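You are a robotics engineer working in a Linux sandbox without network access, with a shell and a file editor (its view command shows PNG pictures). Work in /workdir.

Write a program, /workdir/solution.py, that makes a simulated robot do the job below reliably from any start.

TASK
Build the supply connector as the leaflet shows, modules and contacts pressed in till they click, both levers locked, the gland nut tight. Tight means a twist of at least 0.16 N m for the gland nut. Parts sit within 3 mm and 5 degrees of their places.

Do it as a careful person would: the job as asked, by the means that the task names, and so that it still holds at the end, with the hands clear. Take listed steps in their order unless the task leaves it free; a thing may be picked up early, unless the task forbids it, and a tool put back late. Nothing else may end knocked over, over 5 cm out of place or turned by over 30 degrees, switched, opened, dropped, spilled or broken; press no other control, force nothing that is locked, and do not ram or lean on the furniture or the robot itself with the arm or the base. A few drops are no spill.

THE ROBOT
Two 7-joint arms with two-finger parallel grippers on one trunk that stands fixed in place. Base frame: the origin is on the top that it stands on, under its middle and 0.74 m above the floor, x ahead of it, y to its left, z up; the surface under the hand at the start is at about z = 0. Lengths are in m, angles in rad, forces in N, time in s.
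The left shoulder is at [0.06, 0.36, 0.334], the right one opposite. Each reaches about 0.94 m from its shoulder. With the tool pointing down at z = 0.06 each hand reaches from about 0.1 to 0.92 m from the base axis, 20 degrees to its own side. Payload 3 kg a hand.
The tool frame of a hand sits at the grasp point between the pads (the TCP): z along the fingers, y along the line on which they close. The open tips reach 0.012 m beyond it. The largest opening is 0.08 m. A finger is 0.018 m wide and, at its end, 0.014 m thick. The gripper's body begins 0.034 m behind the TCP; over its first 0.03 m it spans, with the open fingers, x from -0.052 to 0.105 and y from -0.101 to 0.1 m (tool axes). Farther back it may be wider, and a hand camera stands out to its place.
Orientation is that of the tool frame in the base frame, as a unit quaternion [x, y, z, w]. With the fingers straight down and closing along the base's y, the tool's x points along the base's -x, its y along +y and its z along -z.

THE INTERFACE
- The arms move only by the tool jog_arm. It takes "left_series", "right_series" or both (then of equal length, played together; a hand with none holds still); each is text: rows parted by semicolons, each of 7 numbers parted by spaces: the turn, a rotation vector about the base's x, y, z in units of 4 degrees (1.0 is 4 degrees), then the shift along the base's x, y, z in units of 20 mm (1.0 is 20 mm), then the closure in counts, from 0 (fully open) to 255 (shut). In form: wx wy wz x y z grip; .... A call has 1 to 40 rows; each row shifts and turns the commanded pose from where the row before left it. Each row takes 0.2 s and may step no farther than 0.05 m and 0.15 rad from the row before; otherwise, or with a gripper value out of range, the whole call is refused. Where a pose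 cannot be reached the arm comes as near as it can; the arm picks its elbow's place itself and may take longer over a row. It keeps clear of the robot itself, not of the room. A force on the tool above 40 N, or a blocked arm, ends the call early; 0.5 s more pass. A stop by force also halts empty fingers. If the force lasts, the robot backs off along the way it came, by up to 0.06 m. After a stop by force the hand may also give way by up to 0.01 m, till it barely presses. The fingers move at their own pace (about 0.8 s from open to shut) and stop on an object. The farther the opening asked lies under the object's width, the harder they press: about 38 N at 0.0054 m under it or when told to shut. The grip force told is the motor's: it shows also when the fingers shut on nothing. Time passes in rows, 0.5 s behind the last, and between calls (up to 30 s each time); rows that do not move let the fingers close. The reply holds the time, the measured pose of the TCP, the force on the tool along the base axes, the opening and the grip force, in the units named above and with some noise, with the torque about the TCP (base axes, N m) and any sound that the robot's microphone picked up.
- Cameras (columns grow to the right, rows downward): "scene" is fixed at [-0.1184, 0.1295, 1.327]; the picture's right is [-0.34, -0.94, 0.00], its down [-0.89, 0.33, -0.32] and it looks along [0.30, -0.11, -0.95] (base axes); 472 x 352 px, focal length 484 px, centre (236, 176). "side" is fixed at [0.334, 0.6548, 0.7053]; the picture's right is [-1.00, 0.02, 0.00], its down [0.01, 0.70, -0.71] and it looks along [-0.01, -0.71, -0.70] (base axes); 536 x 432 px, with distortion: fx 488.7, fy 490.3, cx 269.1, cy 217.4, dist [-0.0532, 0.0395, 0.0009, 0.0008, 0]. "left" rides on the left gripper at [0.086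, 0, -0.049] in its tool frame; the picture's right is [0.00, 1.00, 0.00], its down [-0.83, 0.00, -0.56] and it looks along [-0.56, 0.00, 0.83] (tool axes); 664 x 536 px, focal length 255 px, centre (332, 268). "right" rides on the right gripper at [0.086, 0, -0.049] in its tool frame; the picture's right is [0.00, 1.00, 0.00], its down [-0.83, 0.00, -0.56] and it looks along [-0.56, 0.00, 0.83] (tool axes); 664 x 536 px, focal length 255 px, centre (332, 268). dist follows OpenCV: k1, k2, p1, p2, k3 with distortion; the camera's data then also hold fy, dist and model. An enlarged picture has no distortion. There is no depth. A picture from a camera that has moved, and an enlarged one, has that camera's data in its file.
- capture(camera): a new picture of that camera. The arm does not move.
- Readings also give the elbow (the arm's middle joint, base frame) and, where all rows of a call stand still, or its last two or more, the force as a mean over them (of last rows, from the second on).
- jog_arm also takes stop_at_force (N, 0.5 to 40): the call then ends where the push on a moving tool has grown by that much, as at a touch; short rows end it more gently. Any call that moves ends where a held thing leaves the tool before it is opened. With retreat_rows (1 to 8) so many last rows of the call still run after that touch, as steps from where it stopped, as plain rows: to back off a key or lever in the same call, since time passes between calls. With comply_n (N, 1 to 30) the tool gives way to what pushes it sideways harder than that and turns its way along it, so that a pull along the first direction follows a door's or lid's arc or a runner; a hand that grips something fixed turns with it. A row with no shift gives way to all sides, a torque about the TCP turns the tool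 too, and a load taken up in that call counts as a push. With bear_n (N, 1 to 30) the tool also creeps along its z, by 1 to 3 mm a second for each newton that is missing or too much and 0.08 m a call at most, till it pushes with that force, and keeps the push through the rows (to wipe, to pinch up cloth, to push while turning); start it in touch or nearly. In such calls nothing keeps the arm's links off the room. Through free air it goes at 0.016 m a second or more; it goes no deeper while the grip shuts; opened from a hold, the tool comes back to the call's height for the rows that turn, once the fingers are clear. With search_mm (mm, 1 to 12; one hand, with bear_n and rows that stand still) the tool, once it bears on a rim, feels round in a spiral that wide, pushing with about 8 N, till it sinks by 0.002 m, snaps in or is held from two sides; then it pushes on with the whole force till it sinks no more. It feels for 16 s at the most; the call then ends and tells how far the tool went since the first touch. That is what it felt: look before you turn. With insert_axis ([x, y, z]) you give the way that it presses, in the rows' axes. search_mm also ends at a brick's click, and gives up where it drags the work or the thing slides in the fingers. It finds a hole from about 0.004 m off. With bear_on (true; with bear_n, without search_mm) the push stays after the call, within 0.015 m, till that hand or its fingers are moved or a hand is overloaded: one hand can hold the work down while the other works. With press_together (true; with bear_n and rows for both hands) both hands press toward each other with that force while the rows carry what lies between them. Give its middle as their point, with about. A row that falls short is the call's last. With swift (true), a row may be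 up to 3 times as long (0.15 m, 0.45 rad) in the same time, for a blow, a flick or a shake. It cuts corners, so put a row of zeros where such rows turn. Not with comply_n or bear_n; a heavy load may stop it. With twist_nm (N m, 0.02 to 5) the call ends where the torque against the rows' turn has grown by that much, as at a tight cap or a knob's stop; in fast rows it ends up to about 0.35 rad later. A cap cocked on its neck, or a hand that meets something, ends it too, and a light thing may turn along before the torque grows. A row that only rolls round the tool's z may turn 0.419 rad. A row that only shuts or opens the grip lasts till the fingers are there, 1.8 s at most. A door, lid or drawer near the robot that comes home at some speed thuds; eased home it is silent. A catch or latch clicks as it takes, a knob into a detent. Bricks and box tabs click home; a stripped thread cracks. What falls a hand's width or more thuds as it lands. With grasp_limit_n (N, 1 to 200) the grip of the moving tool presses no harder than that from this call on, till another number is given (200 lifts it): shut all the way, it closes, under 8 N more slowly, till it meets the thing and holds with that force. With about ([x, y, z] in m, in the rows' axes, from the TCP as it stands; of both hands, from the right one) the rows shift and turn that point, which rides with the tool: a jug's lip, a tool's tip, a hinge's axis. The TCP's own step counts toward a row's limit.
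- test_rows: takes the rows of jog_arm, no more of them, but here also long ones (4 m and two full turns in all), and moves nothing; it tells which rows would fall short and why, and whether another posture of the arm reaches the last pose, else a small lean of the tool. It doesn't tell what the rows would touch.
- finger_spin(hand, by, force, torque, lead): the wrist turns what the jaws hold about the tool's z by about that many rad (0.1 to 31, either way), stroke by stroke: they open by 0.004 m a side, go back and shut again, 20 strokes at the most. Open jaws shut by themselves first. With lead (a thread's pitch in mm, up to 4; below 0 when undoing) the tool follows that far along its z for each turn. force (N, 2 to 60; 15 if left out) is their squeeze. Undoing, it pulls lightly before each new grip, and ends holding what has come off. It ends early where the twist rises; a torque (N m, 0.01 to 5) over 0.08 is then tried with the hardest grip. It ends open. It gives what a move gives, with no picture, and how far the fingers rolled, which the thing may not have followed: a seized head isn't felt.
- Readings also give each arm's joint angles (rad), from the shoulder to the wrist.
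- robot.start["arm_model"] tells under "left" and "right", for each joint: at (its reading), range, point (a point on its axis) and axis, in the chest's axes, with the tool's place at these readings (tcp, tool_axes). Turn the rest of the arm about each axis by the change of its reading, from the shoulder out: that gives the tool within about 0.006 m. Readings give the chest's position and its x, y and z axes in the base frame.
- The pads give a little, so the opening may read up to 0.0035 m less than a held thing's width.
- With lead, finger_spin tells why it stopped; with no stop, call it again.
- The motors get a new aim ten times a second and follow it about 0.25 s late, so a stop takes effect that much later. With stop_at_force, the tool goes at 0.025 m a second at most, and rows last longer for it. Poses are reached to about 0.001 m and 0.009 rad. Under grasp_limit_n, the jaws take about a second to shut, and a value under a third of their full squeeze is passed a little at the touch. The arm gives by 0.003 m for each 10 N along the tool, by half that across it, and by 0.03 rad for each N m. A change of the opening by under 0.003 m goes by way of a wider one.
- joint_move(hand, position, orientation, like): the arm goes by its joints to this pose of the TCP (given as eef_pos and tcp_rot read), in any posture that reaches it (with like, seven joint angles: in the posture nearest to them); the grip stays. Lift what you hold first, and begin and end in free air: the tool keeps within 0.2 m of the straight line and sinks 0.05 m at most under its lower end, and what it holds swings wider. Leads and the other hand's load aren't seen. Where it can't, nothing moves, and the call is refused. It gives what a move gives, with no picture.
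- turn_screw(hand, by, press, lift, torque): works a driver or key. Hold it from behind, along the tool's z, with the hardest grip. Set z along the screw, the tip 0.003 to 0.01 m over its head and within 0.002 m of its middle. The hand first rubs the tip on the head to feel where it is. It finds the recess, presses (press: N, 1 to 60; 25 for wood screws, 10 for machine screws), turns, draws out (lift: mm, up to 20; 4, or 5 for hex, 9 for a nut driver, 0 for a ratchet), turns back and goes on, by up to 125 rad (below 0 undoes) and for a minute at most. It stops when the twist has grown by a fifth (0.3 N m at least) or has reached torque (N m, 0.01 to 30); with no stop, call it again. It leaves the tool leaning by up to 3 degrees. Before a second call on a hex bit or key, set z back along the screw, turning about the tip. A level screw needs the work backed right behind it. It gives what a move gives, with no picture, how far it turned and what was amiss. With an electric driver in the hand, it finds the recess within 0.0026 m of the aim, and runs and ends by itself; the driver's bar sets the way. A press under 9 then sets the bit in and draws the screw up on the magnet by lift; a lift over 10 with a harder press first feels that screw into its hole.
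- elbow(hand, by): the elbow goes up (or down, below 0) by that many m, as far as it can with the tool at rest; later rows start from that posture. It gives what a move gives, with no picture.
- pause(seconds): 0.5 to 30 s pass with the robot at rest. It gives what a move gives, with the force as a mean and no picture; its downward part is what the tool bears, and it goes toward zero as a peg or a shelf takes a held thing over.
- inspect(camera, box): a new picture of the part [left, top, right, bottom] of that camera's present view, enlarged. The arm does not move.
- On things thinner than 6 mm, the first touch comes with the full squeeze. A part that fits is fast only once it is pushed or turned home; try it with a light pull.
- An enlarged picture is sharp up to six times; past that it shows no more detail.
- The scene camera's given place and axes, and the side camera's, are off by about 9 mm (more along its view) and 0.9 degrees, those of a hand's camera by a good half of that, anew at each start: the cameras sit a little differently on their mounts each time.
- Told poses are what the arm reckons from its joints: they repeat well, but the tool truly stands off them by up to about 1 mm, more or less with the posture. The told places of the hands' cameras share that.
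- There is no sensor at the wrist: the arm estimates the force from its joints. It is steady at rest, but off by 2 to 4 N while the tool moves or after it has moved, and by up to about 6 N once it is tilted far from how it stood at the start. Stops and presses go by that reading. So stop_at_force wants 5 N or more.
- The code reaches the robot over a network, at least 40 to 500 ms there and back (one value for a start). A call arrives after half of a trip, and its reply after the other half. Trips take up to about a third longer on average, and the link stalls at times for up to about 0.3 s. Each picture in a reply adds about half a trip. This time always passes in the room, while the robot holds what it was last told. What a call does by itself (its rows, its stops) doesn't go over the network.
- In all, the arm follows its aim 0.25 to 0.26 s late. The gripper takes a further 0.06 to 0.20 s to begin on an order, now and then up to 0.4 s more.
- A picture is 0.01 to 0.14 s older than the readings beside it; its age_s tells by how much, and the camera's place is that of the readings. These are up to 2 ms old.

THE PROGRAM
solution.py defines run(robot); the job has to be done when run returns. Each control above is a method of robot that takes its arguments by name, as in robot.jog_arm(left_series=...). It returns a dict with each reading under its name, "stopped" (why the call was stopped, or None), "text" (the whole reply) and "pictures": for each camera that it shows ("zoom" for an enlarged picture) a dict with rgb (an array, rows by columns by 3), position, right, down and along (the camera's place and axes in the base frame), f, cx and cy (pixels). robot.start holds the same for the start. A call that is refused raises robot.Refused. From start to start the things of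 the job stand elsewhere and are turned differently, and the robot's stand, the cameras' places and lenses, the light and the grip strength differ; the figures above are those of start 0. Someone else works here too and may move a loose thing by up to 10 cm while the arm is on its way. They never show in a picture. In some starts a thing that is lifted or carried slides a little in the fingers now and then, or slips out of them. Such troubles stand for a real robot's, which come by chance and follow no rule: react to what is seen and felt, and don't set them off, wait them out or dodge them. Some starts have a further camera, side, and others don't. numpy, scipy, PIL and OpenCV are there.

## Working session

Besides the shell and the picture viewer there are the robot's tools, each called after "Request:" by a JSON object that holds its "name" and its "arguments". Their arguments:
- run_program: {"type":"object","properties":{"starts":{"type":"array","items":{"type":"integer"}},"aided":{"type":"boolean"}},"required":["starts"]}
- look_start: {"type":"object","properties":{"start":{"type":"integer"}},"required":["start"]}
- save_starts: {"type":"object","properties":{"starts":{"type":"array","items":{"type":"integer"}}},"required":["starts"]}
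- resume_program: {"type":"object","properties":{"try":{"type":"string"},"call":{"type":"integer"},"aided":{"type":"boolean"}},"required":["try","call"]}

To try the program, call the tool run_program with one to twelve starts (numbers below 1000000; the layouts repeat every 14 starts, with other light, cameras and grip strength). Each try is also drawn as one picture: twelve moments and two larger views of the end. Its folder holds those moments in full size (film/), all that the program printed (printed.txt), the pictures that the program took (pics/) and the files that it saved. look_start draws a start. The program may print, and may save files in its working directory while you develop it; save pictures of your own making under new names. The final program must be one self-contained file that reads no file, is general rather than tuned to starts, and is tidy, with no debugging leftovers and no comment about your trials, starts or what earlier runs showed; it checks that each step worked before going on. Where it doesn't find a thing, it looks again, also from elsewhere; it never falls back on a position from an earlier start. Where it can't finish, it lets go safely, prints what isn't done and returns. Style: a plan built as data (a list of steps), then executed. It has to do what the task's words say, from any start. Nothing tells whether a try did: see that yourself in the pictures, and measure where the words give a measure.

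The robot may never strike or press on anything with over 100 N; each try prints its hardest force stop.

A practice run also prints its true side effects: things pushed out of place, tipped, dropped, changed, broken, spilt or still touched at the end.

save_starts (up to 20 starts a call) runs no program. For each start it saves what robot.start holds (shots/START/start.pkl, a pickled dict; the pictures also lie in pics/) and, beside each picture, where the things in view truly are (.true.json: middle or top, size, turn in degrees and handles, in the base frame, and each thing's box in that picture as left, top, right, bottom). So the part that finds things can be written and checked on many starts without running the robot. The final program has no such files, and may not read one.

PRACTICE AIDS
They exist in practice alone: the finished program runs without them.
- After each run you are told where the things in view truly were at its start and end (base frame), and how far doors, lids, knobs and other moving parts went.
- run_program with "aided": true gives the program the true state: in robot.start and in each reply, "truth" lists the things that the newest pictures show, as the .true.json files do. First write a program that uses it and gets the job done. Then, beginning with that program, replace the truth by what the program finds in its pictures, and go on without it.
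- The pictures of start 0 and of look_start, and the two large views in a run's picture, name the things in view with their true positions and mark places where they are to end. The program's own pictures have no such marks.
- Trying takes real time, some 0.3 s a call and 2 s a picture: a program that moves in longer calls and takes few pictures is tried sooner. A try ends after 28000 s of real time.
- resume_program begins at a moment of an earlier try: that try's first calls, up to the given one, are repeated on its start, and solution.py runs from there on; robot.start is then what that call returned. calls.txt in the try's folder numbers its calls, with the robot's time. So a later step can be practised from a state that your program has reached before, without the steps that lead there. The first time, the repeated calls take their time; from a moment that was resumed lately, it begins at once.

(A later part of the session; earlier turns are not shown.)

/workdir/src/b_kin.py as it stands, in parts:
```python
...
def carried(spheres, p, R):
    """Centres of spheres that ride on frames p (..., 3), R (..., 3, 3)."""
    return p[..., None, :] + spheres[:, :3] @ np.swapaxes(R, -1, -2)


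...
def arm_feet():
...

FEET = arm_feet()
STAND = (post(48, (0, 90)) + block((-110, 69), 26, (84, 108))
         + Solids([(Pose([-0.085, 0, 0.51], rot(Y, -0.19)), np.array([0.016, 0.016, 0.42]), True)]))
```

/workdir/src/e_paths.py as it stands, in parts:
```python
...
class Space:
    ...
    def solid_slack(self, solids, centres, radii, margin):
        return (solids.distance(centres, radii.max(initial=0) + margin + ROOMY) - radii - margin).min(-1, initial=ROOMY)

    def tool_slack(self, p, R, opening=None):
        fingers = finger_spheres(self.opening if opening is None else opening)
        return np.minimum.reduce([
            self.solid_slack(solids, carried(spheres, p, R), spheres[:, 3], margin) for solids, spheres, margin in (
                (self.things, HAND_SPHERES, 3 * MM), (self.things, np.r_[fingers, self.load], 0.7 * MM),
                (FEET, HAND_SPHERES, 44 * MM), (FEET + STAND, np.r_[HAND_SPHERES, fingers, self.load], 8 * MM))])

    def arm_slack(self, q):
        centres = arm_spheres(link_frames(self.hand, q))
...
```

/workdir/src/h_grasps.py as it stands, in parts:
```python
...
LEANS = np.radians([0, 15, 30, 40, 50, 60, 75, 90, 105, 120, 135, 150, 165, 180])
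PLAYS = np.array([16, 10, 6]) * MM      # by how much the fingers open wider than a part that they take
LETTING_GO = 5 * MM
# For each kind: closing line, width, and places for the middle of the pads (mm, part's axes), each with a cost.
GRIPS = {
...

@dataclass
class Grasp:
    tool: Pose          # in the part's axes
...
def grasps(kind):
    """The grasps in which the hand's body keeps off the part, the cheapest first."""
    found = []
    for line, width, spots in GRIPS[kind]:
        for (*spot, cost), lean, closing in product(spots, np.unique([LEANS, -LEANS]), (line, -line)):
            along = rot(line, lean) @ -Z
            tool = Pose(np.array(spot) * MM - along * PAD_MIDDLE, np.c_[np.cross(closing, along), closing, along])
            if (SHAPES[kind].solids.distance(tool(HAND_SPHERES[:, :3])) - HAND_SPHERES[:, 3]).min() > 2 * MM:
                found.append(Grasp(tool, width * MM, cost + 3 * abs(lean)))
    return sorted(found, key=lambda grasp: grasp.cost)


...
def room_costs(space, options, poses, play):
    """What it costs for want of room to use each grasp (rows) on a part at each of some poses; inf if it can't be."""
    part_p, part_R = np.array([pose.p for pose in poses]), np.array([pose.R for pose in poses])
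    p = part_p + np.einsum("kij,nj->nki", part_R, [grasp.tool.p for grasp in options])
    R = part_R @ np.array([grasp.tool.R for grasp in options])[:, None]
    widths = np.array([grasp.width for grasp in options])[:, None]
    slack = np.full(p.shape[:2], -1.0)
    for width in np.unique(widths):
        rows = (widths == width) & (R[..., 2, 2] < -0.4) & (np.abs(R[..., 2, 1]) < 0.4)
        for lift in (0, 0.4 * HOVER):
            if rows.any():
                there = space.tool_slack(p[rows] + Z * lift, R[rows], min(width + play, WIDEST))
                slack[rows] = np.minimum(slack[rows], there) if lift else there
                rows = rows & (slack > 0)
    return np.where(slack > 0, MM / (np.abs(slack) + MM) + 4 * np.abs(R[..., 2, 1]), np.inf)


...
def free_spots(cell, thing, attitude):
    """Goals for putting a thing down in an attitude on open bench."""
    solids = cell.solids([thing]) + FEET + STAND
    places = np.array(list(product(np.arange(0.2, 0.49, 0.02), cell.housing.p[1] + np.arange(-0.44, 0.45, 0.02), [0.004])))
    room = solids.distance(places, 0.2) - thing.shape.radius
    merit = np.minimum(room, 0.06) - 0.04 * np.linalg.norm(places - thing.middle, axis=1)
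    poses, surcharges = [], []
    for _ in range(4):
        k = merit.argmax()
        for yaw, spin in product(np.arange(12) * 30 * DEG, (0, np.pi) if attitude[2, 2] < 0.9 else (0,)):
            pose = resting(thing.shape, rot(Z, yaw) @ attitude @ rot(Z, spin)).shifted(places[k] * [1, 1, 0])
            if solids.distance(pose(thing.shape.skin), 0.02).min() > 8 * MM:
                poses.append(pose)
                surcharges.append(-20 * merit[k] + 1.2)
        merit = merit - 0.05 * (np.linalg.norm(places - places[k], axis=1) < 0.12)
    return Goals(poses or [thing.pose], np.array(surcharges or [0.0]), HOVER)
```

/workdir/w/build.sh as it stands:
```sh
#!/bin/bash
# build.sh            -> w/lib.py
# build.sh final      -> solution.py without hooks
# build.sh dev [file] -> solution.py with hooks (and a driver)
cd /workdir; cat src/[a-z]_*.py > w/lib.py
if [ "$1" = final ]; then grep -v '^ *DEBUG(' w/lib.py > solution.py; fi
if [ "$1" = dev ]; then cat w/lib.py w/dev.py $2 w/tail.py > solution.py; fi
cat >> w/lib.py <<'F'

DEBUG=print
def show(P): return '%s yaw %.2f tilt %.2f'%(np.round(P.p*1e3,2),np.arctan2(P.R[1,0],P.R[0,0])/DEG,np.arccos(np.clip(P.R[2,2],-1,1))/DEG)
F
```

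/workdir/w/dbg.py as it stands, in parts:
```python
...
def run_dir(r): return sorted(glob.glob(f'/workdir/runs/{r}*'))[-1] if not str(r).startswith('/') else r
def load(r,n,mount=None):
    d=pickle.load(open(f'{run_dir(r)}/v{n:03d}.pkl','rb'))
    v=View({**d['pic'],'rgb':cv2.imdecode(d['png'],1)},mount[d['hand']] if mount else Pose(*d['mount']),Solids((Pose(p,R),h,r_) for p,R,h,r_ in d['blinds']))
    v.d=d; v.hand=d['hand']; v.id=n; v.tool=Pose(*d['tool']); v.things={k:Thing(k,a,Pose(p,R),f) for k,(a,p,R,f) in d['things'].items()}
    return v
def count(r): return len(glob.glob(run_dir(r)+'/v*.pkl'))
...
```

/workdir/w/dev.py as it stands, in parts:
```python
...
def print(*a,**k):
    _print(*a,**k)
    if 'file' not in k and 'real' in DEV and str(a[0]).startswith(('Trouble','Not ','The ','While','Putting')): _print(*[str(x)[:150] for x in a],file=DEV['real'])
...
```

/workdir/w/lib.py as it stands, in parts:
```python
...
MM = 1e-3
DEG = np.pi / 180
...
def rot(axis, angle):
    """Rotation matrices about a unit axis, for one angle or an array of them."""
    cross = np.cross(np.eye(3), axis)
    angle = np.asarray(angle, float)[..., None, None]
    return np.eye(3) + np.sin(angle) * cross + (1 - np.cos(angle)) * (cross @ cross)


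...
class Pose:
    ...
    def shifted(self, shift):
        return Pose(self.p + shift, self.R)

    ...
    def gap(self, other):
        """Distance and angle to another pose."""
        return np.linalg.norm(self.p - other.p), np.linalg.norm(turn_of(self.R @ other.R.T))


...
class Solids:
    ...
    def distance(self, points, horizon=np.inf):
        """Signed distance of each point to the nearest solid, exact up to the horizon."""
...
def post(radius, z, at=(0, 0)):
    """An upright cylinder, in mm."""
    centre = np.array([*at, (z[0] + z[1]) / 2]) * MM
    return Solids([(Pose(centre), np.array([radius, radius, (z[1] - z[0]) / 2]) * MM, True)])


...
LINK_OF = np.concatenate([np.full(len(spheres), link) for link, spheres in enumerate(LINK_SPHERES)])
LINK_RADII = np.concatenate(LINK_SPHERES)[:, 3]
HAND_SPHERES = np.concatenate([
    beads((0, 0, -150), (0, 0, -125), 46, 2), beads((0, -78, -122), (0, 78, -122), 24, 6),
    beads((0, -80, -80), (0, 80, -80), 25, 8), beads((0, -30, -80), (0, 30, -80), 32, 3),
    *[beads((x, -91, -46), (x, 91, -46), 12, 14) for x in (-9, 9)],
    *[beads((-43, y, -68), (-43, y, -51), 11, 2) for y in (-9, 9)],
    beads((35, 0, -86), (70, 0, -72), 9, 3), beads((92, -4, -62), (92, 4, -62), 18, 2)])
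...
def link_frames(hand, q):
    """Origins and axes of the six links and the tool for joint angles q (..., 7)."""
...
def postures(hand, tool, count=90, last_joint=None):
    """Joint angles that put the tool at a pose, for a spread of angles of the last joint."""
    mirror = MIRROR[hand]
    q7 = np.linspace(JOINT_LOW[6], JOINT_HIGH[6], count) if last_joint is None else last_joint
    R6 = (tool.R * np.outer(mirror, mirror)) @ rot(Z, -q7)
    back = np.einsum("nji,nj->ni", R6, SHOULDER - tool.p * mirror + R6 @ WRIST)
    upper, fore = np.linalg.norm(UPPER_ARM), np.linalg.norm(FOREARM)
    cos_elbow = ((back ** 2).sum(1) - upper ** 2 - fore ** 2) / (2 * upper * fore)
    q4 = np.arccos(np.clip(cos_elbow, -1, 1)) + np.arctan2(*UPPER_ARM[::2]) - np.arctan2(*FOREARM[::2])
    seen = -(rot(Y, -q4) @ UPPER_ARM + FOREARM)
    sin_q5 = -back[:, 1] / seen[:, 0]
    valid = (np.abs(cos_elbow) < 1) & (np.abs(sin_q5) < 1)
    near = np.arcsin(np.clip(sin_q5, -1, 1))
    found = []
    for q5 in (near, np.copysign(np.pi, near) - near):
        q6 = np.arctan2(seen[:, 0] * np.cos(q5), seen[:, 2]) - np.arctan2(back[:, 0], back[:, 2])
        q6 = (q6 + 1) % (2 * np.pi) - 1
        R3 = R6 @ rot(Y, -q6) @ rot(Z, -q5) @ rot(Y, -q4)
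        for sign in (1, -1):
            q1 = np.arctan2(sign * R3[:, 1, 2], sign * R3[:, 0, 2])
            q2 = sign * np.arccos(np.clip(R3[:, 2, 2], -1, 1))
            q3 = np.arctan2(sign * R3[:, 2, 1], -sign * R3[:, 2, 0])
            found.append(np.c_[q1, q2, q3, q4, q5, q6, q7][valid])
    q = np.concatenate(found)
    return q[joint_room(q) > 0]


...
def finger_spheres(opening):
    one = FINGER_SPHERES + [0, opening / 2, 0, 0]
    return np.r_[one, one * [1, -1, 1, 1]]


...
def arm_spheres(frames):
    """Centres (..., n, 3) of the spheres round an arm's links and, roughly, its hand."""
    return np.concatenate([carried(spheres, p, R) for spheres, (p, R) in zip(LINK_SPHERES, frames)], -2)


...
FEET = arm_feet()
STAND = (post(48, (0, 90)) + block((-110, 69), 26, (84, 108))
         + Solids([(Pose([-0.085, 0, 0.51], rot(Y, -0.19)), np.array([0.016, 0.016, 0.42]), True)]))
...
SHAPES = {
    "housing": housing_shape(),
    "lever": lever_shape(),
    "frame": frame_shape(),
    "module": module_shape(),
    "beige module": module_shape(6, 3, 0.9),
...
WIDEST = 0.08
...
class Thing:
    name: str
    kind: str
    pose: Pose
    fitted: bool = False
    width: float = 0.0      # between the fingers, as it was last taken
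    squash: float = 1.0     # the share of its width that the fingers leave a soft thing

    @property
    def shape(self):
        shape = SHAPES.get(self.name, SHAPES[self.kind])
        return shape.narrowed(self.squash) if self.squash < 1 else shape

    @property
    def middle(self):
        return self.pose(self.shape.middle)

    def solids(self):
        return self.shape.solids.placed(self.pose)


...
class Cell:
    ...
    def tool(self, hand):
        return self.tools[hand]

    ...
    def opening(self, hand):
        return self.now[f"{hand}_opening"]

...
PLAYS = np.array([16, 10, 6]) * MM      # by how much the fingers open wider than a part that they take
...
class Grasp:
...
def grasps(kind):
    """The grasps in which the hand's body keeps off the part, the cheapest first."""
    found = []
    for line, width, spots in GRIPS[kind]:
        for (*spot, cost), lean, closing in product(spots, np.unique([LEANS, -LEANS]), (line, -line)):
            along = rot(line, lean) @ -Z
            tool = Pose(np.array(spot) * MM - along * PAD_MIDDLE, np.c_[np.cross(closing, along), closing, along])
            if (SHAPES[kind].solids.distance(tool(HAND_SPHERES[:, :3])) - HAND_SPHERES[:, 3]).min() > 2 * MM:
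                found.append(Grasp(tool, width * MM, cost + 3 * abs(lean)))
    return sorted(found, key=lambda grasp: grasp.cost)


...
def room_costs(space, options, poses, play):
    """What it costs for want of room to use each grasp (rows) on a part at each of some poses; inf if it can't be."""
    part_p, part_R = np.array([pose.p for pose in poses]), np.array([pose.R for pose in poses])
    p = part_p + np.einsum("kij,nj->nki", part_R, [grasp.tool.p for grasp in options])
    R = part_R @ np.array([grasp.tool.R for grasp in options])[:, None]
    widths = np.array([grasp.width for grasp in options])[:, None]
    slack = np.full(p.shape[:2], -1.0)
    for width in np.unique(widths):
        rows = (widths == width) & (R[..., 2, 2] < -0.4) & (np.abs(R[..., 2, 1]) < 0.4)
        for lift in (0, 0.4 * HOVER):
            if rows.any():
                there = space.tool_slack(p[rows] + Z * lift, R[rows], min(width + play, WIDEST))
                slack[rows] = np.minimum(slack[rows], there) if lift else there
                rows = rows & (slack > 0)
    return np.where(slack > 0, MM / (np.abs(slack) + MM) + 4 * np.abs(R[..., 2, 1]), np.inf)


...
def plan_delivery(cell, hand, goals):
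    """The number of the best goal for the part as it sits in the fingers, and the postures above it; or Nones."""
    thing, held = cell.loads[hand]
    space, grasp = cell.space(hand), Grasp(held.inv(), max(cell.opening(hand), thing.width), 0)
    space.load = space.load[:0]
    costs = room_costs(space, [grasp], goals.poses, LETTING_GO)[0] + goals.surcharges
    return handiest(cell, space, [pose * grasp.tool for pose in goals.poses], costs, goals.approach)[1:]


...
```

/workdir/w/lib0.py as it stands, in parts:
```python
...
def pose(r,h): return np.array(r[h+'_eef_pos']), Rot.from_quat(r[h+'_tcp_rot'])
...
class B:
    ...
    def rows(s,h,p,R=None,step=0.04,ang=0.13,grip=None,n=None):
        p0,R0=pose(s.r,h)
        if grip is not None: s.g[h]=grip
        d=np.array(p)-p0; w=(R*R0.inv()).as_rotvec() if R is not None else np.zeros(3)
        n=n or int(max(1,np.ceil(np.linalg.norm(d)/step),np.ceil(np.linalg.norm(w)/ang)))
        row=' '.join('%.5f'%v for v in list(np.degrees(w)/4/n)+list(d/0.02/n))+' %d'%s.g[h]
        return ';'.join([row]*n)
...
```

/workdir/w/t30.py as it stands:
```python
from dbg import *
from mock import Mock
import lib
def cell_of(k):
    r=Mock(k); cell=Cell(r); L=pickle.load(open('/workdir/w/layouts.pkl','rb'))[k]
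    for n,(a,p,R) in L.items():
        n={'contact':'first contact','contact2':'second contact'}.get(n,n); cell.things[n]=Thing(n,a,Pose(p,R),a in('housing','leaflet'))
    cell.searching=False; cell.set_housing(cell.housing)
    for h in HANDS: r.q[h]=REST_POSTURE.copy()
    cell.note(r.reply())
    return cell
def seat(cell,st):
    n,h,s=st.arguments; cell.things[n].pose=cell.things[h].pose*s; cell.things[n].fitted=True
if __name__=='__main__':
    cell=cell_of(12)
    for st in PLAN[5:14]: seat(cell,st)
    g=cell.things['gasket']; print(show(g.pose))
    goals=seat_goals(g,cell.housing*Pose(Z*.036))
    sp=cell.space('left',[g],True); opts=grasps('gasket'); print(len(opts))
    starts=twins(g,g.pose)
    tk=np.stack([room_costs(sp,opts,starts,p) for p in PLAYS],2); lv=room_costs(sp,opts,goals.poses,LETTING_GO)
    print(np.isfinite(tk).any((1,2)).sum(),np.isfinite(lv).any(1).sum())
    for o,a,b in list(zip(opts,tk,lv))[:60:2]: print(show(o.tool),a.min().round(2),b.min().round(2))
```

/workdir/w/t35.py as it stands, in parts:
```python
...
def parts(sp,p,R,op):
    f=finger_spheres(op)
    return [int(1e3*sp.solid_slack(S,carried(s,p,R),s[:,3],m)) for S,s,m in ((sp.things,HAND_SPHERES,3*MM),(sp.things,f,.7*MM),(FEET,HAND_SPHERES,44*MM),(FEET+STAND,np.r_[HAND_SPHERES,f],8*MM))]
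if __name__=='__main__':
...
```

```bash
cd /workdir && cat > w/t36.py <<'E'
from dbg import *
from collections import Counter
D=pickle.load(open(run_dir('038')+'/rows.pkl','rb')); print(len(D),Counter(d['m'] and d['m'][1] for d in D))
B=[d for d in D if d['m'] and 'body' in d['m'][1] and int(d['m'][0])>2 and float(d['m'][3])<.02]
for d in B:
    d['T']=T=Pose(d['p']+d['d']*float(d['m'][2])*.5,d['R']); S=FEET if d['site']<4 else STAND
    h=S.distance(T(HAND_SPHERES[:,:3]))-HAND_SPHERES[:,3]; f=finger_spheres(d['op']); fi=(S.distance(T(f[:,:3]))-f[:,3]).min()
    c=arm_spheres(link_frames(d['hand'],d['q'])); l=((FEET+STAND).distance(c)-LINK_RADII)[(LINK_OF>1)&(LINK_OF<6)].min()
    d['own']=(d['site']%2==0)==(d['hand']=='right'); d['g']=(h.min(),fi,l,HAND_SPHERES[h.argmin(),:3]*1e3,T(HAND_SPHERES[h.argmin(),:3])*1e3)
if __name__=='__main__':
  for name,sel in (('own',lambda d:d['site']<4 and d['own']),('other',lambda d:d['site']<4 and not d['own']),('stand',lambda d:d['site']==4)):
    A=[d for d in B if sel(d)]; G=np.array([d['g'][:3] for d in A])*1e3; print(name,len(A))
    if not len(A): continue
    print(' hand',np.percentile(G[:,0],[0,10,25,50,75,90,100]).round(),' finger',np.percentile(G[:,1],[0,10,25,50,75,90,100]).round(),' links',np.percentile(G[:,2],[0,10,25,50,75,90,100]).round())
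    for d in sorted(A,key=lambda d:d['g'][0])[::max(len(A)//22,1)]: print('  ',(np.array(d['g'][:3])*1e3).round(),d['g'][3].round(),(d['g'][4]*[1,1 if d['site']%2==0 else -1,1]-[60,-360,0]*np.array(d['site']<4)).round(),d['op'],d['m'][0])
E
cd w; python t36.py
```

```text
490 Counter({"the arm would meet the robot's body": 385, 'joint 4, 7 at its end (1 is at the shoulder)': 34, None: 26, 'joint 4 at its end (1 is at the shoulder)': 20, 'the arm is stretched': 12, 'the arm would meet the other arm': 6, 'joint 5 at its end (1 is at the shoulder)': 3, 'joint 7 at its end (1 is at the shoulder)': 3, 'joint 2, 4 at its end (1 is at the shoulder)': 1})
own 129
 hand [ 16.  26.  30.  35.  41.  57. 128.]  finger [  1.  21.  34.  56.  76.  99. 152.]  links [ 39.  70.  99. 120. 143. 151. 162.]
   [ 16.  57. 113.] [  9.  91. -46.] [ 23. 108.  44.] 0.05 11
   [ 22.  87. 123.] [ -9. -91. -46.] [ 88. -55.  66.] 0.0 16
   [ 25. 101.  62.] [ -9.  91. -46.] [107.  -4.  63.] 0.0 12
   [27. 56. 96.] [  9.  91. -46.] [ 44. 107.  49.] 0.05 11
   [ 27.  20. 143.] [  9. -91. -46.] [106. -29.  44.] 0.08 23
   [29. 18. 92.] [ -9. -77. -46.] [ 23. 119.  52.] 0.05 28
   [ 29.  64. 151.] [ -9. -91. -46.] [104. -38.  69.] 0.0 21
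   [ 30.  51. 145.] [  9.  91. -46.] [112.   3.  56.] 0.05 19
   [ 31.  60. 136.] [ -9.  91. -46.] [103. -36.  78.] 0.03 19
   [ 31.  49. 147.] [ -9.  91. -46.] [99. 56. 54.] 0.05 16
   [32. 92. 58.] [  9. -91. -46.] [ 44. 104.  70.] 0.0 14
   [ 33.  33. 114.] [ -9. -91. -46.] [64. 96. 55.] 0.05 23
   [34. 70. 39.] [ -9. -91. -46.] [  3. 112.  79.] 0.0 17
   [ 35. 103. 138.] [ -9. -91. -46.] [102. -34. 115.] 0.0 13
   [ 36.  97. 107.] [ 92.   4. -62.] [114.   5. 131.] 0.05 16
   [ 37. 110.  73.] [ -9. -91. -46.] [112.  25.  80.] 0.0 10
   [ 37. 106.  78.] [ 92.   4. -62.] [114.  15. 109.] 0.05 14
   [ 38.  78. 155.] [ -9.  91. -46.] [108.  20. 108.] 0.03 16
   [ 40.  67. 146.] [ -9.  91. -46.] [ 80.  79. 122.] 0.05 16
   [ 41.  25. 122.] [  9. -91. -46.] [ 47. 135.  43.] 0.05 26
   [ 41.  47. 133.] [ 92.   4. -62.] [ 86. -56. 186.] 0.0 25
   [45. 34. 83.] [ -9.  91. -46.] [ -6. 124.  78.] 0.03 25
   [ 50.  28. 125.] [-43.  -9. -51.] [113. -44. 106.] 0.03 29
   [ 57.  69. 103.] [ -9. -91. -46.] [ 67. 118.  83.] 0.0 20
   [ 63.  33. 139.] [-43.   9. -51.] [134.   5. 105.] 0.03 27
   [ 72.  34. 150.] [ -9.  49. -46.] [100. 116.  71.] 0.08 26
other 159
 hand [20. 30. 33. 37. 41. 49. 81.]  finger [  3.  30.  37.  63.  79.  99. 137.]  links [  7.  56.  75.  96. 118. 138. 179.]
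   [20. 29. 92.] [  9.  91. -46.] [ 23. 122.  37.] 0.05 24
   [28. 81. 67.] [ 92.   4. -62.] [78. 84. 72.] 0.0 17
   [29. 44. 58.] [ -9.  91. -46.] [ 99. -52.  62.] 0.08 21
   [30. 55. 99.] [ -9.  91. -46.] [84. 74. 60.] 0.05 19
   [31. 79. 48.] [ -9. -91. -46.] [ 36. 107.  66.] 0.03 11
   [ 32.  40. 135.] [  9.  91. -46.] [101.  53.  63.] 0.08 18
   [ 33. 128.  82.] [ 92.   4. -62.] [114.  30.  78.] 0.03 10
   [ 34.  54. 117.] [  9. -91. -46.] [106.   6. 127.] 0.08 18
   [35. 76. 96.] [ -9.  91. -46.] [105. -29.  86.] 0.03 15
   [ 36.  36. 137.] [ 92.  -4. -62.] [ 79.  81. 150.] 0.08 26
   [36. 68. 89.] [  9. -91. -46.] [ 20. 110.  84.] 0.03 16
   [37. 75. 27.] [  9. -91. -46.] [ 32. 107.  86.] 0.03 11
   [38. 21. 98.] [-43.   9. -51.] [102.  51.  81.] 0.03 30
   [ 38. 129.  70.] [ 92.  -4. -62.] [116. -12.  92.] 0.0 9
   [ 39.  89. 104.] [ 92.  -4. -62.] [ 75.  89. 128.] 0.03 15
   [ 40.  77. 147.] [  9. -91. -46.] [ 78.  79. 111.] 0.05 13
   [40. 55. 75.] [ -9. -91. -46.] [114.  41.  71.] 0.08 19
   [ 41.  74. 109.] [-43.   9. -51.] [104.  42. 135.] 0.08 21
   [ 42.  89. 125.] [ -9.  91. -46.] [ 72.  88. 126.] 0.03 14
   [ 44.  30. 111.] [-43.  -9. -51.] [112.  26. 107.] 0.03 27
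   [47. 36. 96.] [-43.  -9. -51.] [ 39. 111. 147.] 0.03 27
   [ 53.  38. 128.] [-43.  -9. -51.] [ 59. 110. 147.] 0.03 27
   [ 62.  37. 106.] [-43.  -9. -51.] [ 70. 112. 146.] 0.03 26
stand 69
 hand [-33. -25. -18. -11.  -1.   7.  23.]  finger [-17.  -0.   4.   7.  35.  57.  69.]  links [-23.  -2.  15.  46.  70.  79. 110.]
   [-33.  40.  49.] [  0.  80. -80.] [61. 18. 95.] 0.05 23
   [-28.   7.  45.] [  0.  30. -80.] [ 72. -28.  95.] 0.05 33
   [-25.  58.  72.] [ 92.  -4. -62.] [44. 11. 91.] 0.08 25
   [-21.  21.   6.] [-43.  -9. -51.] [37.  9. 98.] 0.08 38
   [-20.   3.   8.] [  0. -30. -80.] [ 66.  -2. 120.] 0.05 36
   [-19.  23.  20.] [ -9. -91. -46.] [20. 36. 70.] 0.05 28
   [-18.   3.  42.] [  0. -30. -80.] [ 78.  -9. 119.] 0.08 34
   [-16.  15.  74.] [ -9.  91. -46.] [ 39. -18.  86.] 0.05 26
   [-15.   7. -11.] [-43.   9. -51.] [ 54. -16. 104.] 0.0 37
   [-14.  59.  74.] [  0.  80. -80.] [ 79. -19.  79.] 0.0 22
   [-13.   5.  69.] [-43.  -9. -51.] [ 62.  -9. 106.] 0.03 38
   [-12.  32.  27.] [ 92.   4. -62.] [ 16. -31. 113.] 0.03 29
   [-10.   5.  74.] [ -9.  49. -46.] [ 65. -25.  82.] 0.03 35
   [-10.   7.  64.] [-43.   9. -51.] [70. 12. 90.] 0.0 37
   [-9. 16. 30.] [  0.  30. -80.] [ 88. -33. 120.] 0.03 31
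   [-4. 52.  5.] [  0. -80. -80.] [ 90.  30. 104.] 0.05 20
   [-2. 66. 80.] [  9. -91. -46.] [57. 11. 52.] 0.0 23
   [-1.  5. 66.] [  9. -63. -46.] [ 80. -23.  82.] 0.03 36
   [ 2. 14.  1.] [-43.   9. -51.] [ 74.  38. 102.] 0.05 33
   [ 3. 35. 46.] [ 92.   4. -62.] [ 16. -24. 131.] 0.03 27
   [ 4. -2. 20.] [ -9.  91. -46.] [ 20.   9. 126.] 0.05 29
   [ 9.  0. 88.] [ 92.  -4. -62.] [ 56. -17. 135.] 0.03 38
   [21.  6. 70.] [ 92.  -4. -62.] [ 57.  14. 147.] 0.03 36
```

```bash
cd /workdir && cat > w/t37.py <<'E'
from t36 import *
import matplotlib
E
cat > w/t37.py <<'E'
from t36 import *
A=[d for d in B if d['site']<4]; out=[]
for d in A:
    f=np.array([.06,-.36 if d['site']%2==0 else .36]); T=d['T']; r=[]
    for S in (HAND_SPHERES,finger_spheres(d['op'])):
        c=T(S[:,:3]); rho=np.linalg.norm(c[:,:2]-f,axis=1)-S[:,3]; k=rho.argmin(); r+= [rho[k],c[k,2],np.arctan2((c[k,1]-f[1])*np.sign(-f[1]),c[k,0]-f[0])/DEG*1e-3,S[k,0],S[k,1],S[k,2]]
    c=arm_spheres(link_frames(d['hand'],d['q'])); m=(LINK_OF>2)&(LINK_OF<6); rho=(np.linalg.norm(c[:,:2]-f,axis=1)-LINK_RADII)[m]; r+=[rho.min(),c[m][rho.argmin(),2],d['op'],d['own']*1e-3]
    out.append(r)
O=np.array(out)*1e3
H=O[(O[:,0]<O[:,6]-8)&(O[:,12]>O[:,0]+10)]; F=O[(O[:,6]<O[:,0]-8)]
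print('hand',len(H),np.percentile(H[:,0],[0,5,25,50,75,90,95,100]).round())
for nm,m in (('end',np.abs(H[:,4])>70),('cam',H[:,3]>80),('back',H[:,3]<-40)): print(nm,m.sum(),np.percentile(H[m,0],[0,5,25,50,75,90,100]).round())
print('finger',len(F),np.percentile(F[:,6],[0,5,25,50,75,90,100]).round())
print(F[np.argsort(F[:,6])][::3][:,[0,6,7,8,9,10,11,12,14,15]].round())
print(H[np.argsort(-H[:,0])][:14][:,[0,1,2,3,4,5,6,12,13,14,15]].round())
E
cd w; python t37.py
```

```text
490 Counter({"the arm would meet the robot's body": 385, 'joint 4, 7 at its end (1 is at the shoulder)': 34, None: 26, 'joint 4 at its end (1 is at the shoulder)': 20, 'the arm is stretched': 12, 'the arm would meet the other arm': 6, 'joint 5 at its end (1 is at the shoulder)': 3, 'joint 7 at its end (1 is at the shoulder)': 3, 'joint 2, 4 at its end (1 is at the shoulder)': 1})
hand 132 [ 70.  92.  96.  99. 101. 102. 103. 108.]
end 89 [ 90.  94.  97.  99. 100. 102. 108.]
cam 35 [ 70.  79.  94.  96. 101. 102. 103.]
back 8 [100. 101. 101. 101. 102. 103. 103.]
finger 54 [ 76.  79.  91.  98. 103. 104. 105.]
[[105.  76.  15.  16.  -6. -26.   9. 156.  30.   1.]
 [111.  79.  15.  52.  -6. -36.   9. 158.  50.   1.]
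 [ 99.  84.  16.  50.   6.  26.   9. 180.  30.   1.]
 [102.  86.  14.  16.  -6.  11.   9. 131.   0.   0.]
 [107.  90.  24.  29.  -6.  18.   9. 126.  30.   1.]
 [101.  92.  12.  74.  -6.  26.   9. 123.  30.   1.]
 [119.  93.  25.  -7.  -6.  26.   9. 135.  30.   1.]
 [114.  94.  26.  13.  -6.  11.   9. 178.   0.   0.]
 [108.  95.  23.  72.  -6.  26.   9. 132.  30.   0.]
 [114.  99.  38. -14.  -6.  26.   9.  81.  30.   1.]
 [109. 101.  77.  24.  -6. -26.   9. 134.  30.   0.]
 [119. 102.  79.   8.  -6. -11.   9.  53.   0.   1.]
 [112. 102.  38.  86.  -6. -18.   9. 197.  30.   0.]
 [126. 103.  81.  39.   6.  51.   9. 208.  80.   0.]
 [127. 104.  41.  17.  -6.  11.   9. 199.   0.   0.]
 [115. 104.  38.  23.   6.  51.   9. 160.  80.   0.]
 [134. 104.  40.  50.  -6.  51.   9. 141.  80.   1.]
 [130. 105.  81.  51.   6. -51.   9. 217.  80.   0.]]
[[ 108.  105.   24.    0.  -80.  -80.  125.  118.  207.   80.    0.]
 [ 107.  161.   58.    0.   78. -122.  138.  121.  291.   80.    0.]
 [ 103.   90.   79.   92.   -4.  -62.  198.  135.  290.   80.    0.]
 [ 103.  140.   40.  -43.    9.  -51.  113.  130.  256.   50.    0.]
 [ 103.   55.   21.    9.   91.  -46.  111.  161.  583.   50.    1.]
 [ 103.   79.   63.   92.    4.  -62.  183.  137.  276.   30.    0.]
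 [ 103.  132.   14.   92.    4.  -62.  201.  120.  277.    0.    0.]
 [ 103.   70.   27.  -43.   -9.  -51.  135.  120.  196.   80.    0.]
 [ 103.   87.   63.   92.   -4.  -62.  187.  171.  196.   30.    0.]
 [ 103.   72.   66.   -9.  -91.  -46.  121.  130.  607.   50.    1.]
 [ 102.  126.   51.   -9.   91.  -46.  150.  139.  262.   30.    0.]
 [ 102.   75.   85.   92.   -4.  -62.  203.  137.  275.   80.    0.]
 [ 102.  102.   40.    0.   80.  -80.  162.  160.  182.   50.    0.]
 [ 102.  113.   63.   -9.   91.  -46.  117.  183.  269.   50.    0.]]
```

```bash
cd /workdir && python - <<'E'
def sub(p,a,b,n=1):
    s=open(p).read(); assert s.count(a)>=1,(p,a); open(p,'w').write(s.replace(a,b) if n==0 else s.replace(a,b,n))
sub('src/b_kin.py','''FEET = arm_feet()
''','''FEET = arm_feet()
BARRED = post(104, (0, 330), (60, 360)) + post(104, (0, 330), (60, -360))     # the robot lets no hand in there
''')
sub('src/e_paths.py','''        fingers = finger_spheres(self.opening if opening is None else opening)
        return np.minimum.reduce([
            self.solid_slack(solids, carried(spheres, p, R), spheres[:, 3], margin) for solids, spheres, margin in (
                (self.things, HAND_SPHERES, 3 * MM), (self.things, np.r_[fingers, self.load], 0.7 * MM),
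                (FEET, HAND_SPHERES, 44 * MM), (FEET + STAND, np.r_[HAND_SPHERES, fingers, self.load], 8 * MM))])
''','''        fingers = finger_spheres(self.opening if opening is None else opening)
        whole = np.r_[HAND_SPHERES, fingers]
        rules = ((self.things, HAND_SPHERES, 3 * MM), (self.things, np.r_[fingers, self.load], 0.7 * MM),
                 (BARRED, whole, 0), (FEET + STAND, np.r_[whole, self.load], 6 * MM))
        return np.minimum.reduce([self.solid_slack(solids, carried(spheres, p, R), spheres[:, 3], margin)
                                  for solids, spheres, margin in rules])
''')
s=open('src/h_grasps.py').read()
a=s.index('# For each kind'); b=s.index('@dataclass\nclass Grasp')
s=s[:a]+'''

def spots(xs, ys, zs, cost=lambda x, y, z: 0):
    return [(x, y, z, cost(x, y, z)) for x, y, z in product(xs, ys, zs)]


# For each kind: closing lines, each with the width and with places for the middle of the pads and their costs.
# All is in mm and in the part's axes.
GRIPS = {
    "frame": [(X, 38.6, spots([0], range(-56, 57, 14), (20, 22, 9), lambda x, y, z: abs(y) / 30 + abs(z - 20) / 5)),
              (Y, 43.2, spots([0], [0], [19], lambda x, y, z: 3))],
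    "module": [(X, 30, spots([0], (-5.5, 0, 5.5), (10, 20, 27, 32), lambda x, y, z: abs(y) / 5 + abs(z - 27) / 6)),
               (Y, 18, spots((-6, 0, 6), [0], (10, 20, 30), lambda x, y, z: 2 + abs(x) / 6)),
               (Z, 36, spots([0], (-5.5, 5.5), [18]))],
    "contact": [(X, 11, spots([0], (0, -4, 4, -6, 6, -8, 8), (24, 28, 32), lambda x, y, z: y * y / 16 + abs(z - 28) / 6)),
                (Z, 34, spots((-5.5, -8), [0], [17]))],
    "gasket": [(X, 57.2, spots([0], range(-60, 61, 10), (9.5, 10.5), lambda x, y, z: abs(y) / 40 + z - 9.5)),
               (Y, 5.2, spots((-10, 0, 10), (-79.5, 79.5), [10.5], lambda x, y, z: 3 + abs(x) / 10)),
               (X, 5.2, spots((-26, 26), (-30, 0, 30), [10.5], lambda x, y, z: 3 + abs(y) / 30))],
    "hood": [(X, 55.4, spots([0], range(-36, 37, 12), [52], lambda x, y, z: abs(y) / 10)),
             *[(rot(Z, yaw * DEG) @ X, 27.8, spots([0], [0], [77], lambda x, y, z: 2.5)) for yaw in range(0, 180, 30)]],
    "plug": [(X, 18.8, spots([0], (-5, 0, 5), (12, 18, 23), lambda x, y, z: abs(y) / 2.5 + abs(z - 23) / 6)),
             (Z, 24, spots([-3], [0], [12]))],
    "nut": [(X, 34, spots([0], (-5, 0, 5), (8, 11.5, 14), lambda x, y, z: abs(y) / 2 + abs(z - 11.5) / 3)),
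            (Y, 39.3, spots([0], [0], [9], lambda x, y, z: 4)), (Z, 26, spots([0], [0], [13]))],
}


'''+s[b:]
s=s.replace('''    for line, width, spots in GRIPS[kind]:
        for (*spot, cost), lean, closing in product(spots, np.unique([LEANS, -LEANS]), (line, -line)):
            along = rot(line, lean) @ -Z
''','''    for line, width, places in GRIPS[kind]:
        by_the_ends = line is Z
        leans = np.unique([LEANS, -LEANS]) if SHAPES[kind].symmetry or not by_the_ends else [0]
        for (*spot, cost), lean, closing in product(places, leans, (line, -line)):
            along = rot(line, lean) @ (X if by_the_ends else -Z)
''').replace("cost + 3 * abs(lean)))","cost + (6 if by_the_ends else 3 * abs(lean))))")
s=s.replace("+ 4 * np.abs(R[..., 2, 1]), np.inf)","+ 4 * np.abs(R[..., 2, 1]) + 1 + R[..., 2, 2], np.inf)")
s=s.replace("np.array([16, 10, 6]) * MM","np.array([16, 10, 6, 4]) * MM").replace("LETTING_GO = 5 * MM","LETTING_GO = 4 * MM")
s=s.replace('''                poses.append(pose)
                surcharges.append(-20 * merit[k] + 1.2)''','''                poses += [pose, pose.shifted(Z * 3 * MM)]
                surcharges += [1.2 - 20 * merit[k], 3.2 - 20 * merit[k]]''')
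open('src/h_grasps.py','w').write(s)
E
w/build.sh; cd w; (python t31.py 4 9 7 8 1 > /tmp/a.txt 2>&1 &  python t31.py 10 12 13 11 6 > /tmp/b.txt 2>&1; wait); cat /tmp/a.txt /tmp/b.txt
```

```text
4 fram:l0/w38+16/l0 beig:l0/w30+16/l0 blue:l0/w30+16/l0 blac:l0/w30+16/l0 gree:IMPOSSIBLE(10s) oran:l30/w30+16/l0 whit:l0/w30+16/l0 firs:l0/w11+16/l0(5s) seco:l15/w11+16/l0(5s) gask:r15/w57+16/l5 hood:l15/w55+16/l0 plug:r15/w18+16/l3(6s) nut:r15/w34+16/l0(4s)
9 fram:l0/w43+16/l0 beig:r0/w30+16/l0 blue:l0/w30+16/l0 blac:r15/w30+16/l0 gree:l0/w30+16/l0 oran:l30/w30+16/l0 whit:l0/w30+16/l0 firs:r0/w11+16/l0(6s) seco:IMPOSSIBLE(15s) gask:RE[l0/w5+16]l0/w57+16/l0(10s) hood:l0/w55+16/l0 plug:r0/w18+16/l2(4s) nut:r0/w34+16/l0
7 fram:l0/w38+16/l0 beig:r0/w18+16/l0 blue:l0/w30+16/l0 blac:l0/w30+16/l0 gree:l0/w30+16/l0 oran:l30/w30+16/l0 whit:l15/w30+16/l0 firs:l0/w11+16/l0(5s) seco:r50/w11+16/l0(4s) gask:l0/w57+16/l0 hood:r30/w27+16/l0 plug:l0/w18+16/l2(3s) nut:r15/w34+16/l0
8 fram:l0/w38+16/l0 beig:r0/w30+16/l0 blue:l0/w30+16/l0 blac:r0/w30+16/l0 gree:r15/w30+16/l0 oran:r0/w30+16/l0 whit:l0/w30+16/l0 firs:r0/w11+16/l0(9s) seco:l0/w11+16/l0(5s) gask:l0/w57+16/l0 hood:r15/w27+16/l0 plug:l0/w18+16/l2(6s) nut:r0/w34+16/l0
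1 fram:l0/w38+16/l0 beig:l0/w30+16/l0 blue:l0/w30+16/l0 blac:l0/w30+16/l0 gree:l15/w30+16/l0 oran:l0/w30+16/l0 whit:RE[l0/w18+16]l0/w30+16/l0(4s) firs:l0/w11+16/l0(3s) seco:l40/w11+16/l0(11s) gask:r0/w57+16/l0 hood:r15/w55+16/l0 plug:r15/w18+16/l3(7s) nut:r15/w34+16/l0
10 fram:l0/w38+16/l0 beig:l0/w30+16/l0 blue:RE[r90/w36+16]r50/w30+16/l0(7s) blac:l0/w30+16/l0 gree:r0/w30+16/l0 oran:l0/w30+16/l0 whit:l0/w30+16/l0 firs:l0/w11+16/l0(5s) seco:l0/w11+16/l0(5s) gask:l0/w57+16/l0 hood:r0/w55+16/l0 plug:r0/w18+16/l2(4s) nut:l30/w34+16/l0
12 fram:l0/w38+16/l0 beig:l0/w30+16/l0 blue:l0/w30+16/l0 blac:r0/w30+16/l0 gree:l0/w30+16/l0 oran:r0/w30+16/l0 whit:l0/w30+16/l0 firs:l0/w11+16/l0(3s) seco:l0/w11+16/l0(5s) gask:l40/w57+16/l0(3s) hood:r0/w55+16/l0 plug:r0/w18+16/l2(3s) nut:l0/w34+16/l0
13 fram:l0/w38+16/l0 beig:l30/w30+16/l0 blue:l0/w30+16/l0 blac:l0/w30+16/l0 gree:l0/w30+16/l0 oran:l0/w30+16/l0 whit:l0/w30+16/l0 firs:l0/w11+16/l0(5s) seco:r0/w11+16/l0(4s) gask:l40/w57+16/l0(3s) hood:r50/w27+16/l0 plug:l0/w18+16/l2(6s) nut:l0/w34+16/l0
11 fram:l0/w38+16/l0 beig:l0/w30+16/l0 blue:l0/w30+16/l0 blac:r15/w30+16/l0 gree:l0/w30+16/l0 oran:l0/w30+16/l0 whit:l0/w30+16/l0 firs:l0/w11+16/l0(4s) seco:l0/w11+16/l0(5s) gask:RE[l0/w5+16]l0/w57+16/l0(11s) hood:r0/w55+16/l0 plug:r0/w18+16/l2(5s) nut:r0/w34+16/l0
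6 fram:l0/w38+16/l0 beig:l50/w30+16/l2 blue:l60/w30+16/l0 blac:l0/w30+16/l0 gree:l0/w30+16/l0 oran:r50/w30+16/l0 whit:l0/w30+16/l0 firs:l0/w11+16/l0(4s) seco:l30/w11+16/l0(5s) gask:r15/w57+16/l5 hood:r15/w27+16/l0 plug:r15/w18+16/l3(6s) nut:r15/w34+16/l0(3s)
```

```bash
cd /workdir && python - <<'E'
def sub(p,a,b,n=1):
    s=open(p).read(); assert s.count(a)>=1,(p,a); open(p,'w').write(s.replace(a,b) if n==0 else s.replace(a,b,n))
p='src/h_grasps.py'
sub(p,'''    width: float
    cost: float
''','''    width: float
    cost: float = 0.0
    widest: float = WIDEST      # how far the fingers can open there
''')
sub(p,'''            if (SHAPES[kind].solids.distance(tool(HAND_SPHERES[:, :3])) - HAND_SPHERES[:, 3]).min() > 2 * MM:
                found.append(Grasp(tool, width * MM, cost + (6 if by_the_ends else 3 * abs(lean))))
''','''            openings = [opening for opening in width * MM + PLAYS if gap(tool, finger_spheres(opening)) > 0.7 * MM]
            if openings and gap(tool, HAND_SPHERES) > 2 * MM:
                found.append(Grasp(tool, width * MM, cost + (6 if by_the_ends else 3 * abs(lean)), max(openings)))
''')
sub(p,'''    found = []
    for line''','''    def gap(tool, spheres):
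        return (SHAPES[kind].solids.distance(tool(spheres[:, :3])) - spheres[:, 3]).min()

    found = []
    for line''')
sub(p,'''    slack = np.full(p.shape[:2], -1.0)
    for width in np.unique(widths):
        rows = (widths == width) & (R[..., 2, 2] < -0.4) & (np.abs(R[..., 2, 1]) < 0.4)
''','''    possible = np.array([[grasp.width + play <= grasp.widest] for grasp in options])
    slack = np.full(p.shape[:2], -1.0)
    for width in np.unique(widths):
        rows = possible & (widths == width) & (R[..., 2, 2] < -0.4) & (np.abs(R[..., 2, 1]) < 0.4)
''')
sub(p,"max(cell.opening(hand), thing.width), 0)","max(cell.opening(hand), thing.width))")
sub(p,"spots([0], [0], [77], lambda x, y, z: 2.5)","spots([0], [0], (77, 80), lambda x, y, z: z / 3 - 23)")
E
w/build.sh; cd w; sed -i 's/(FEET,HAND_SPHERES,44\*MM)/(BARRED,np.r_[HAND_SPHERES,f],0)/; s/f\],8\*MM/f],6*MM/; s/for k,n in ((4.*/for k,n in ((4,"green module"),(9,"second contact"),(9,"frame")):/' t35.py; python t35.py; python -c "
from lib import *
for k in GRIPS: print(k,len(grasps(k)),sorted({(round(g.width*1e3),round((g.widest-g.width)*1e3)) for g in grasps(k)}))"
```

```text
== 4 green module 1238 tool ok 0
   [-2, 20, 0, 27] along [-0.78  0.38 -0.5 ] cam [-0.45  0.22  0.87] 0.03 [149. 273.  34.]
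   [-2, 20, 0, 27] along [-0.78  0.38 -0.5 ] cam [-0.45  0.22  0.87] 0.03 [149. 273.  34.]
   [-3, 15, -5, 22] along [-0.78  0.38 -0.5 ] cam [-0.45  0.22  0.87] 0.03 [144. 276.  29.]
   [-3, 15, -5, 22] along [-0.78  0.38 -0.5 ] cam [-0.45  0.22  0.87] 0.03 [144. 276.  29.]
== 9 second contact 1138 tool ok 0
   [-13, 0, -10, 22] along [-0.5  -0.01 -0.87] cam [ 0.87  0.02 -0.5 ] 0.034 [ 171. -319.   15.]
   [-14, -2, -2, 25] along [-0.87 -0.02 -0.5 ] cam [-0.5  -0.01  0.87] 0.034 [ 175. -319.   11.]
   [-16, -2, -12, 20] along [-0.5  -0.01 -0.87] cam [ 0.87  0.02 -0.5 ] 0.034 [ 169. -319.   13.]
   [-16, -4, -4, 23] along [-0.87 -0.02 -0.5 ] cam [-0.5  -0.01  0.87] 0.034 [ 173. -319.    9.]
== 9 frame 855 tool ok 6
 arm ok 5 of 6
   3.0 [27, 25] along [ 0.  0. -1.] cam [-0.98  0.17  0.  ] 0.0432
   3.8 [71, 33] along [ 0.25 -0.04 -0.97] cam [ 0.95 -0.17  0.26] 0.0432
   3.8 [25, 21] along [-0.25  0.04 -0.97] cam [-0.95  0.17  0.26] 0.0432
   4.6 [84, 37] along [ 0.49 -0.09 -0.87] cam [ 0.85 -0.15  0.5 ] 0.0432
   5.1 [39, 14] along [ 0.63 -0.11 -0.77] cam [ 0.75 -0.13  0.64] 0.0432
frame 855 [(39, 16), (43, 6)]
module 1238 [(18, 16), (30, 16), (36, 16)]
contact 1138 [(11, 16), (34, 16)]
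gasket 1302 [(5, 16), (57, 16)]
hood 222 [(28, 16), (55, 16)]
plug 488 [(19, 16), (24, 16)]
nut 594 [(26, 16), (34, 16), (39, 16)]
```

```bash
cd /workdir && cat > w/t37.py <<'E'
from t36 import *
A=[d for d in B if d['site']<4]; rows=[]
for d in A:
    f=np.array([.06,-.36 if d['site']%2==0 else .36]); S=np.r_[HAND_SPHERES,finger_spheres(d['op'])]; c=d['T'](S[:,:3])
    a=arm_spheres(link_frames(d['hand'],d['q'])); m=(LINK_OF>2)&(LINK_OF<6)
    if (np.linalg.norm(a[:,:2]-f,axis=1)-LINK_RADII)[m].min()>.125: rows.append((np.linalg.norm(c[:,:2]-f,axis=1),c[:,2],S[:,3]))
print(len(rows))
for z0 in (0,20,30,40,50,60,70,80):
    g=np.array([(np.hypot(r,np.maximum(z0*MM-z,0))-s).min() for r,z,s in rows])*1e3; print('capsule',z0,np.percentile(g,[0,5,25,50,75,95,100]).round())
for z0 in (30,40,50,60):
  for rc in (40,60,70,80):
    g=np.array([(np.hypot(r-rc*MM,np.maximum(z0*MM-z,0))-s).min() for r,z,s in rows])*1e3+rc; print('cyl',z0,rc,np.percentile(g,[0,5,25,50,75,95,100]).round())
E
cd w; python t37.py
```

```text
490 Counter({"the arm would meet the robot's body": 385, 'joint 4, 7 at its end (1 is at the shoulder)': 34, None: 26, 'joint 4 at its end (1 is at the shoulder)': 20, 'the arm is stretched': 12, 'the arm would meet the other arm': 6, 'joint 5 at its end (1 is at the shoulder)': 3, 'joint 7 at its end (1 is at the shoulder)': 3, 'joint 2, 4 at its end (1 is at the shoulder)': 1})
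154
capsule 0 [ 70.  82.  96.  99. 101. 104. 134.]
capsule 20 [ 70.  82.  96.  99. 101. 104. 134.]
capsule 30 [ 70.  83.  96.  99. 101. 104. 134.]
capsule 40 [ 70.  85.  96.  99. 101. 104. 134.]
capsule 50 [ 70.  88.  97.  99. 101. 104. 134.]
capsule 60 [ 70.  92.  98. 100. 102. 105. 134.]
capsule 70 [ 70.  95.  98. 101. 103. 107. 134.]
capsule 80 [ 70.  95.  99. 101. 104. 110. 134.]
cyl 30 40 [ 70.  84.  96.  99. 101. 104. 134.]
cyl 30 60 [ 70.  85.  96.  99. 101. 104. 134.]
cyl 30 70 [ 70.  87.  96.  99. 101. 104. 134.]
cyl 30 80 [ 70.  91.  96.  99. 101. 104. 134.]
cyl 40 40 [ 70.  88.  96.  99. 101. 104. 134.]
cyl 40 60 [ 70.  92.  97.  99. 102. 104. 134.]
cyl 40 70 [ 70.  94.  97. 100. 102. 104. 134.]
cyl 40 80 [ 70.  95.  98. 100. 102. 104. 134.]
cyl 50 40 [ 70.  93.  97. 100. 102. 105. 134.]
cyl 50 60 [ 70.  95.  98. 100. 102. 105. 134.]
cyl 50 70 [ 70.  95.  98. 100. 102. 105. 134.]
cyl 50 80 [ 70.  95.  98. 100. 103. 107. 134.]
cyl 60 40 [ 70.  95.  98. 100. 103. 106. 134.]
cyl 60 60 [ 70.  95.  98. 101. 103. 108. 134.]
cyl 60 70 [ 70.  95.  98. 101. 103. 110. 134.]
cyl 60 80 [ 70.  95.  98. 101. 103. 112. 134.]
```

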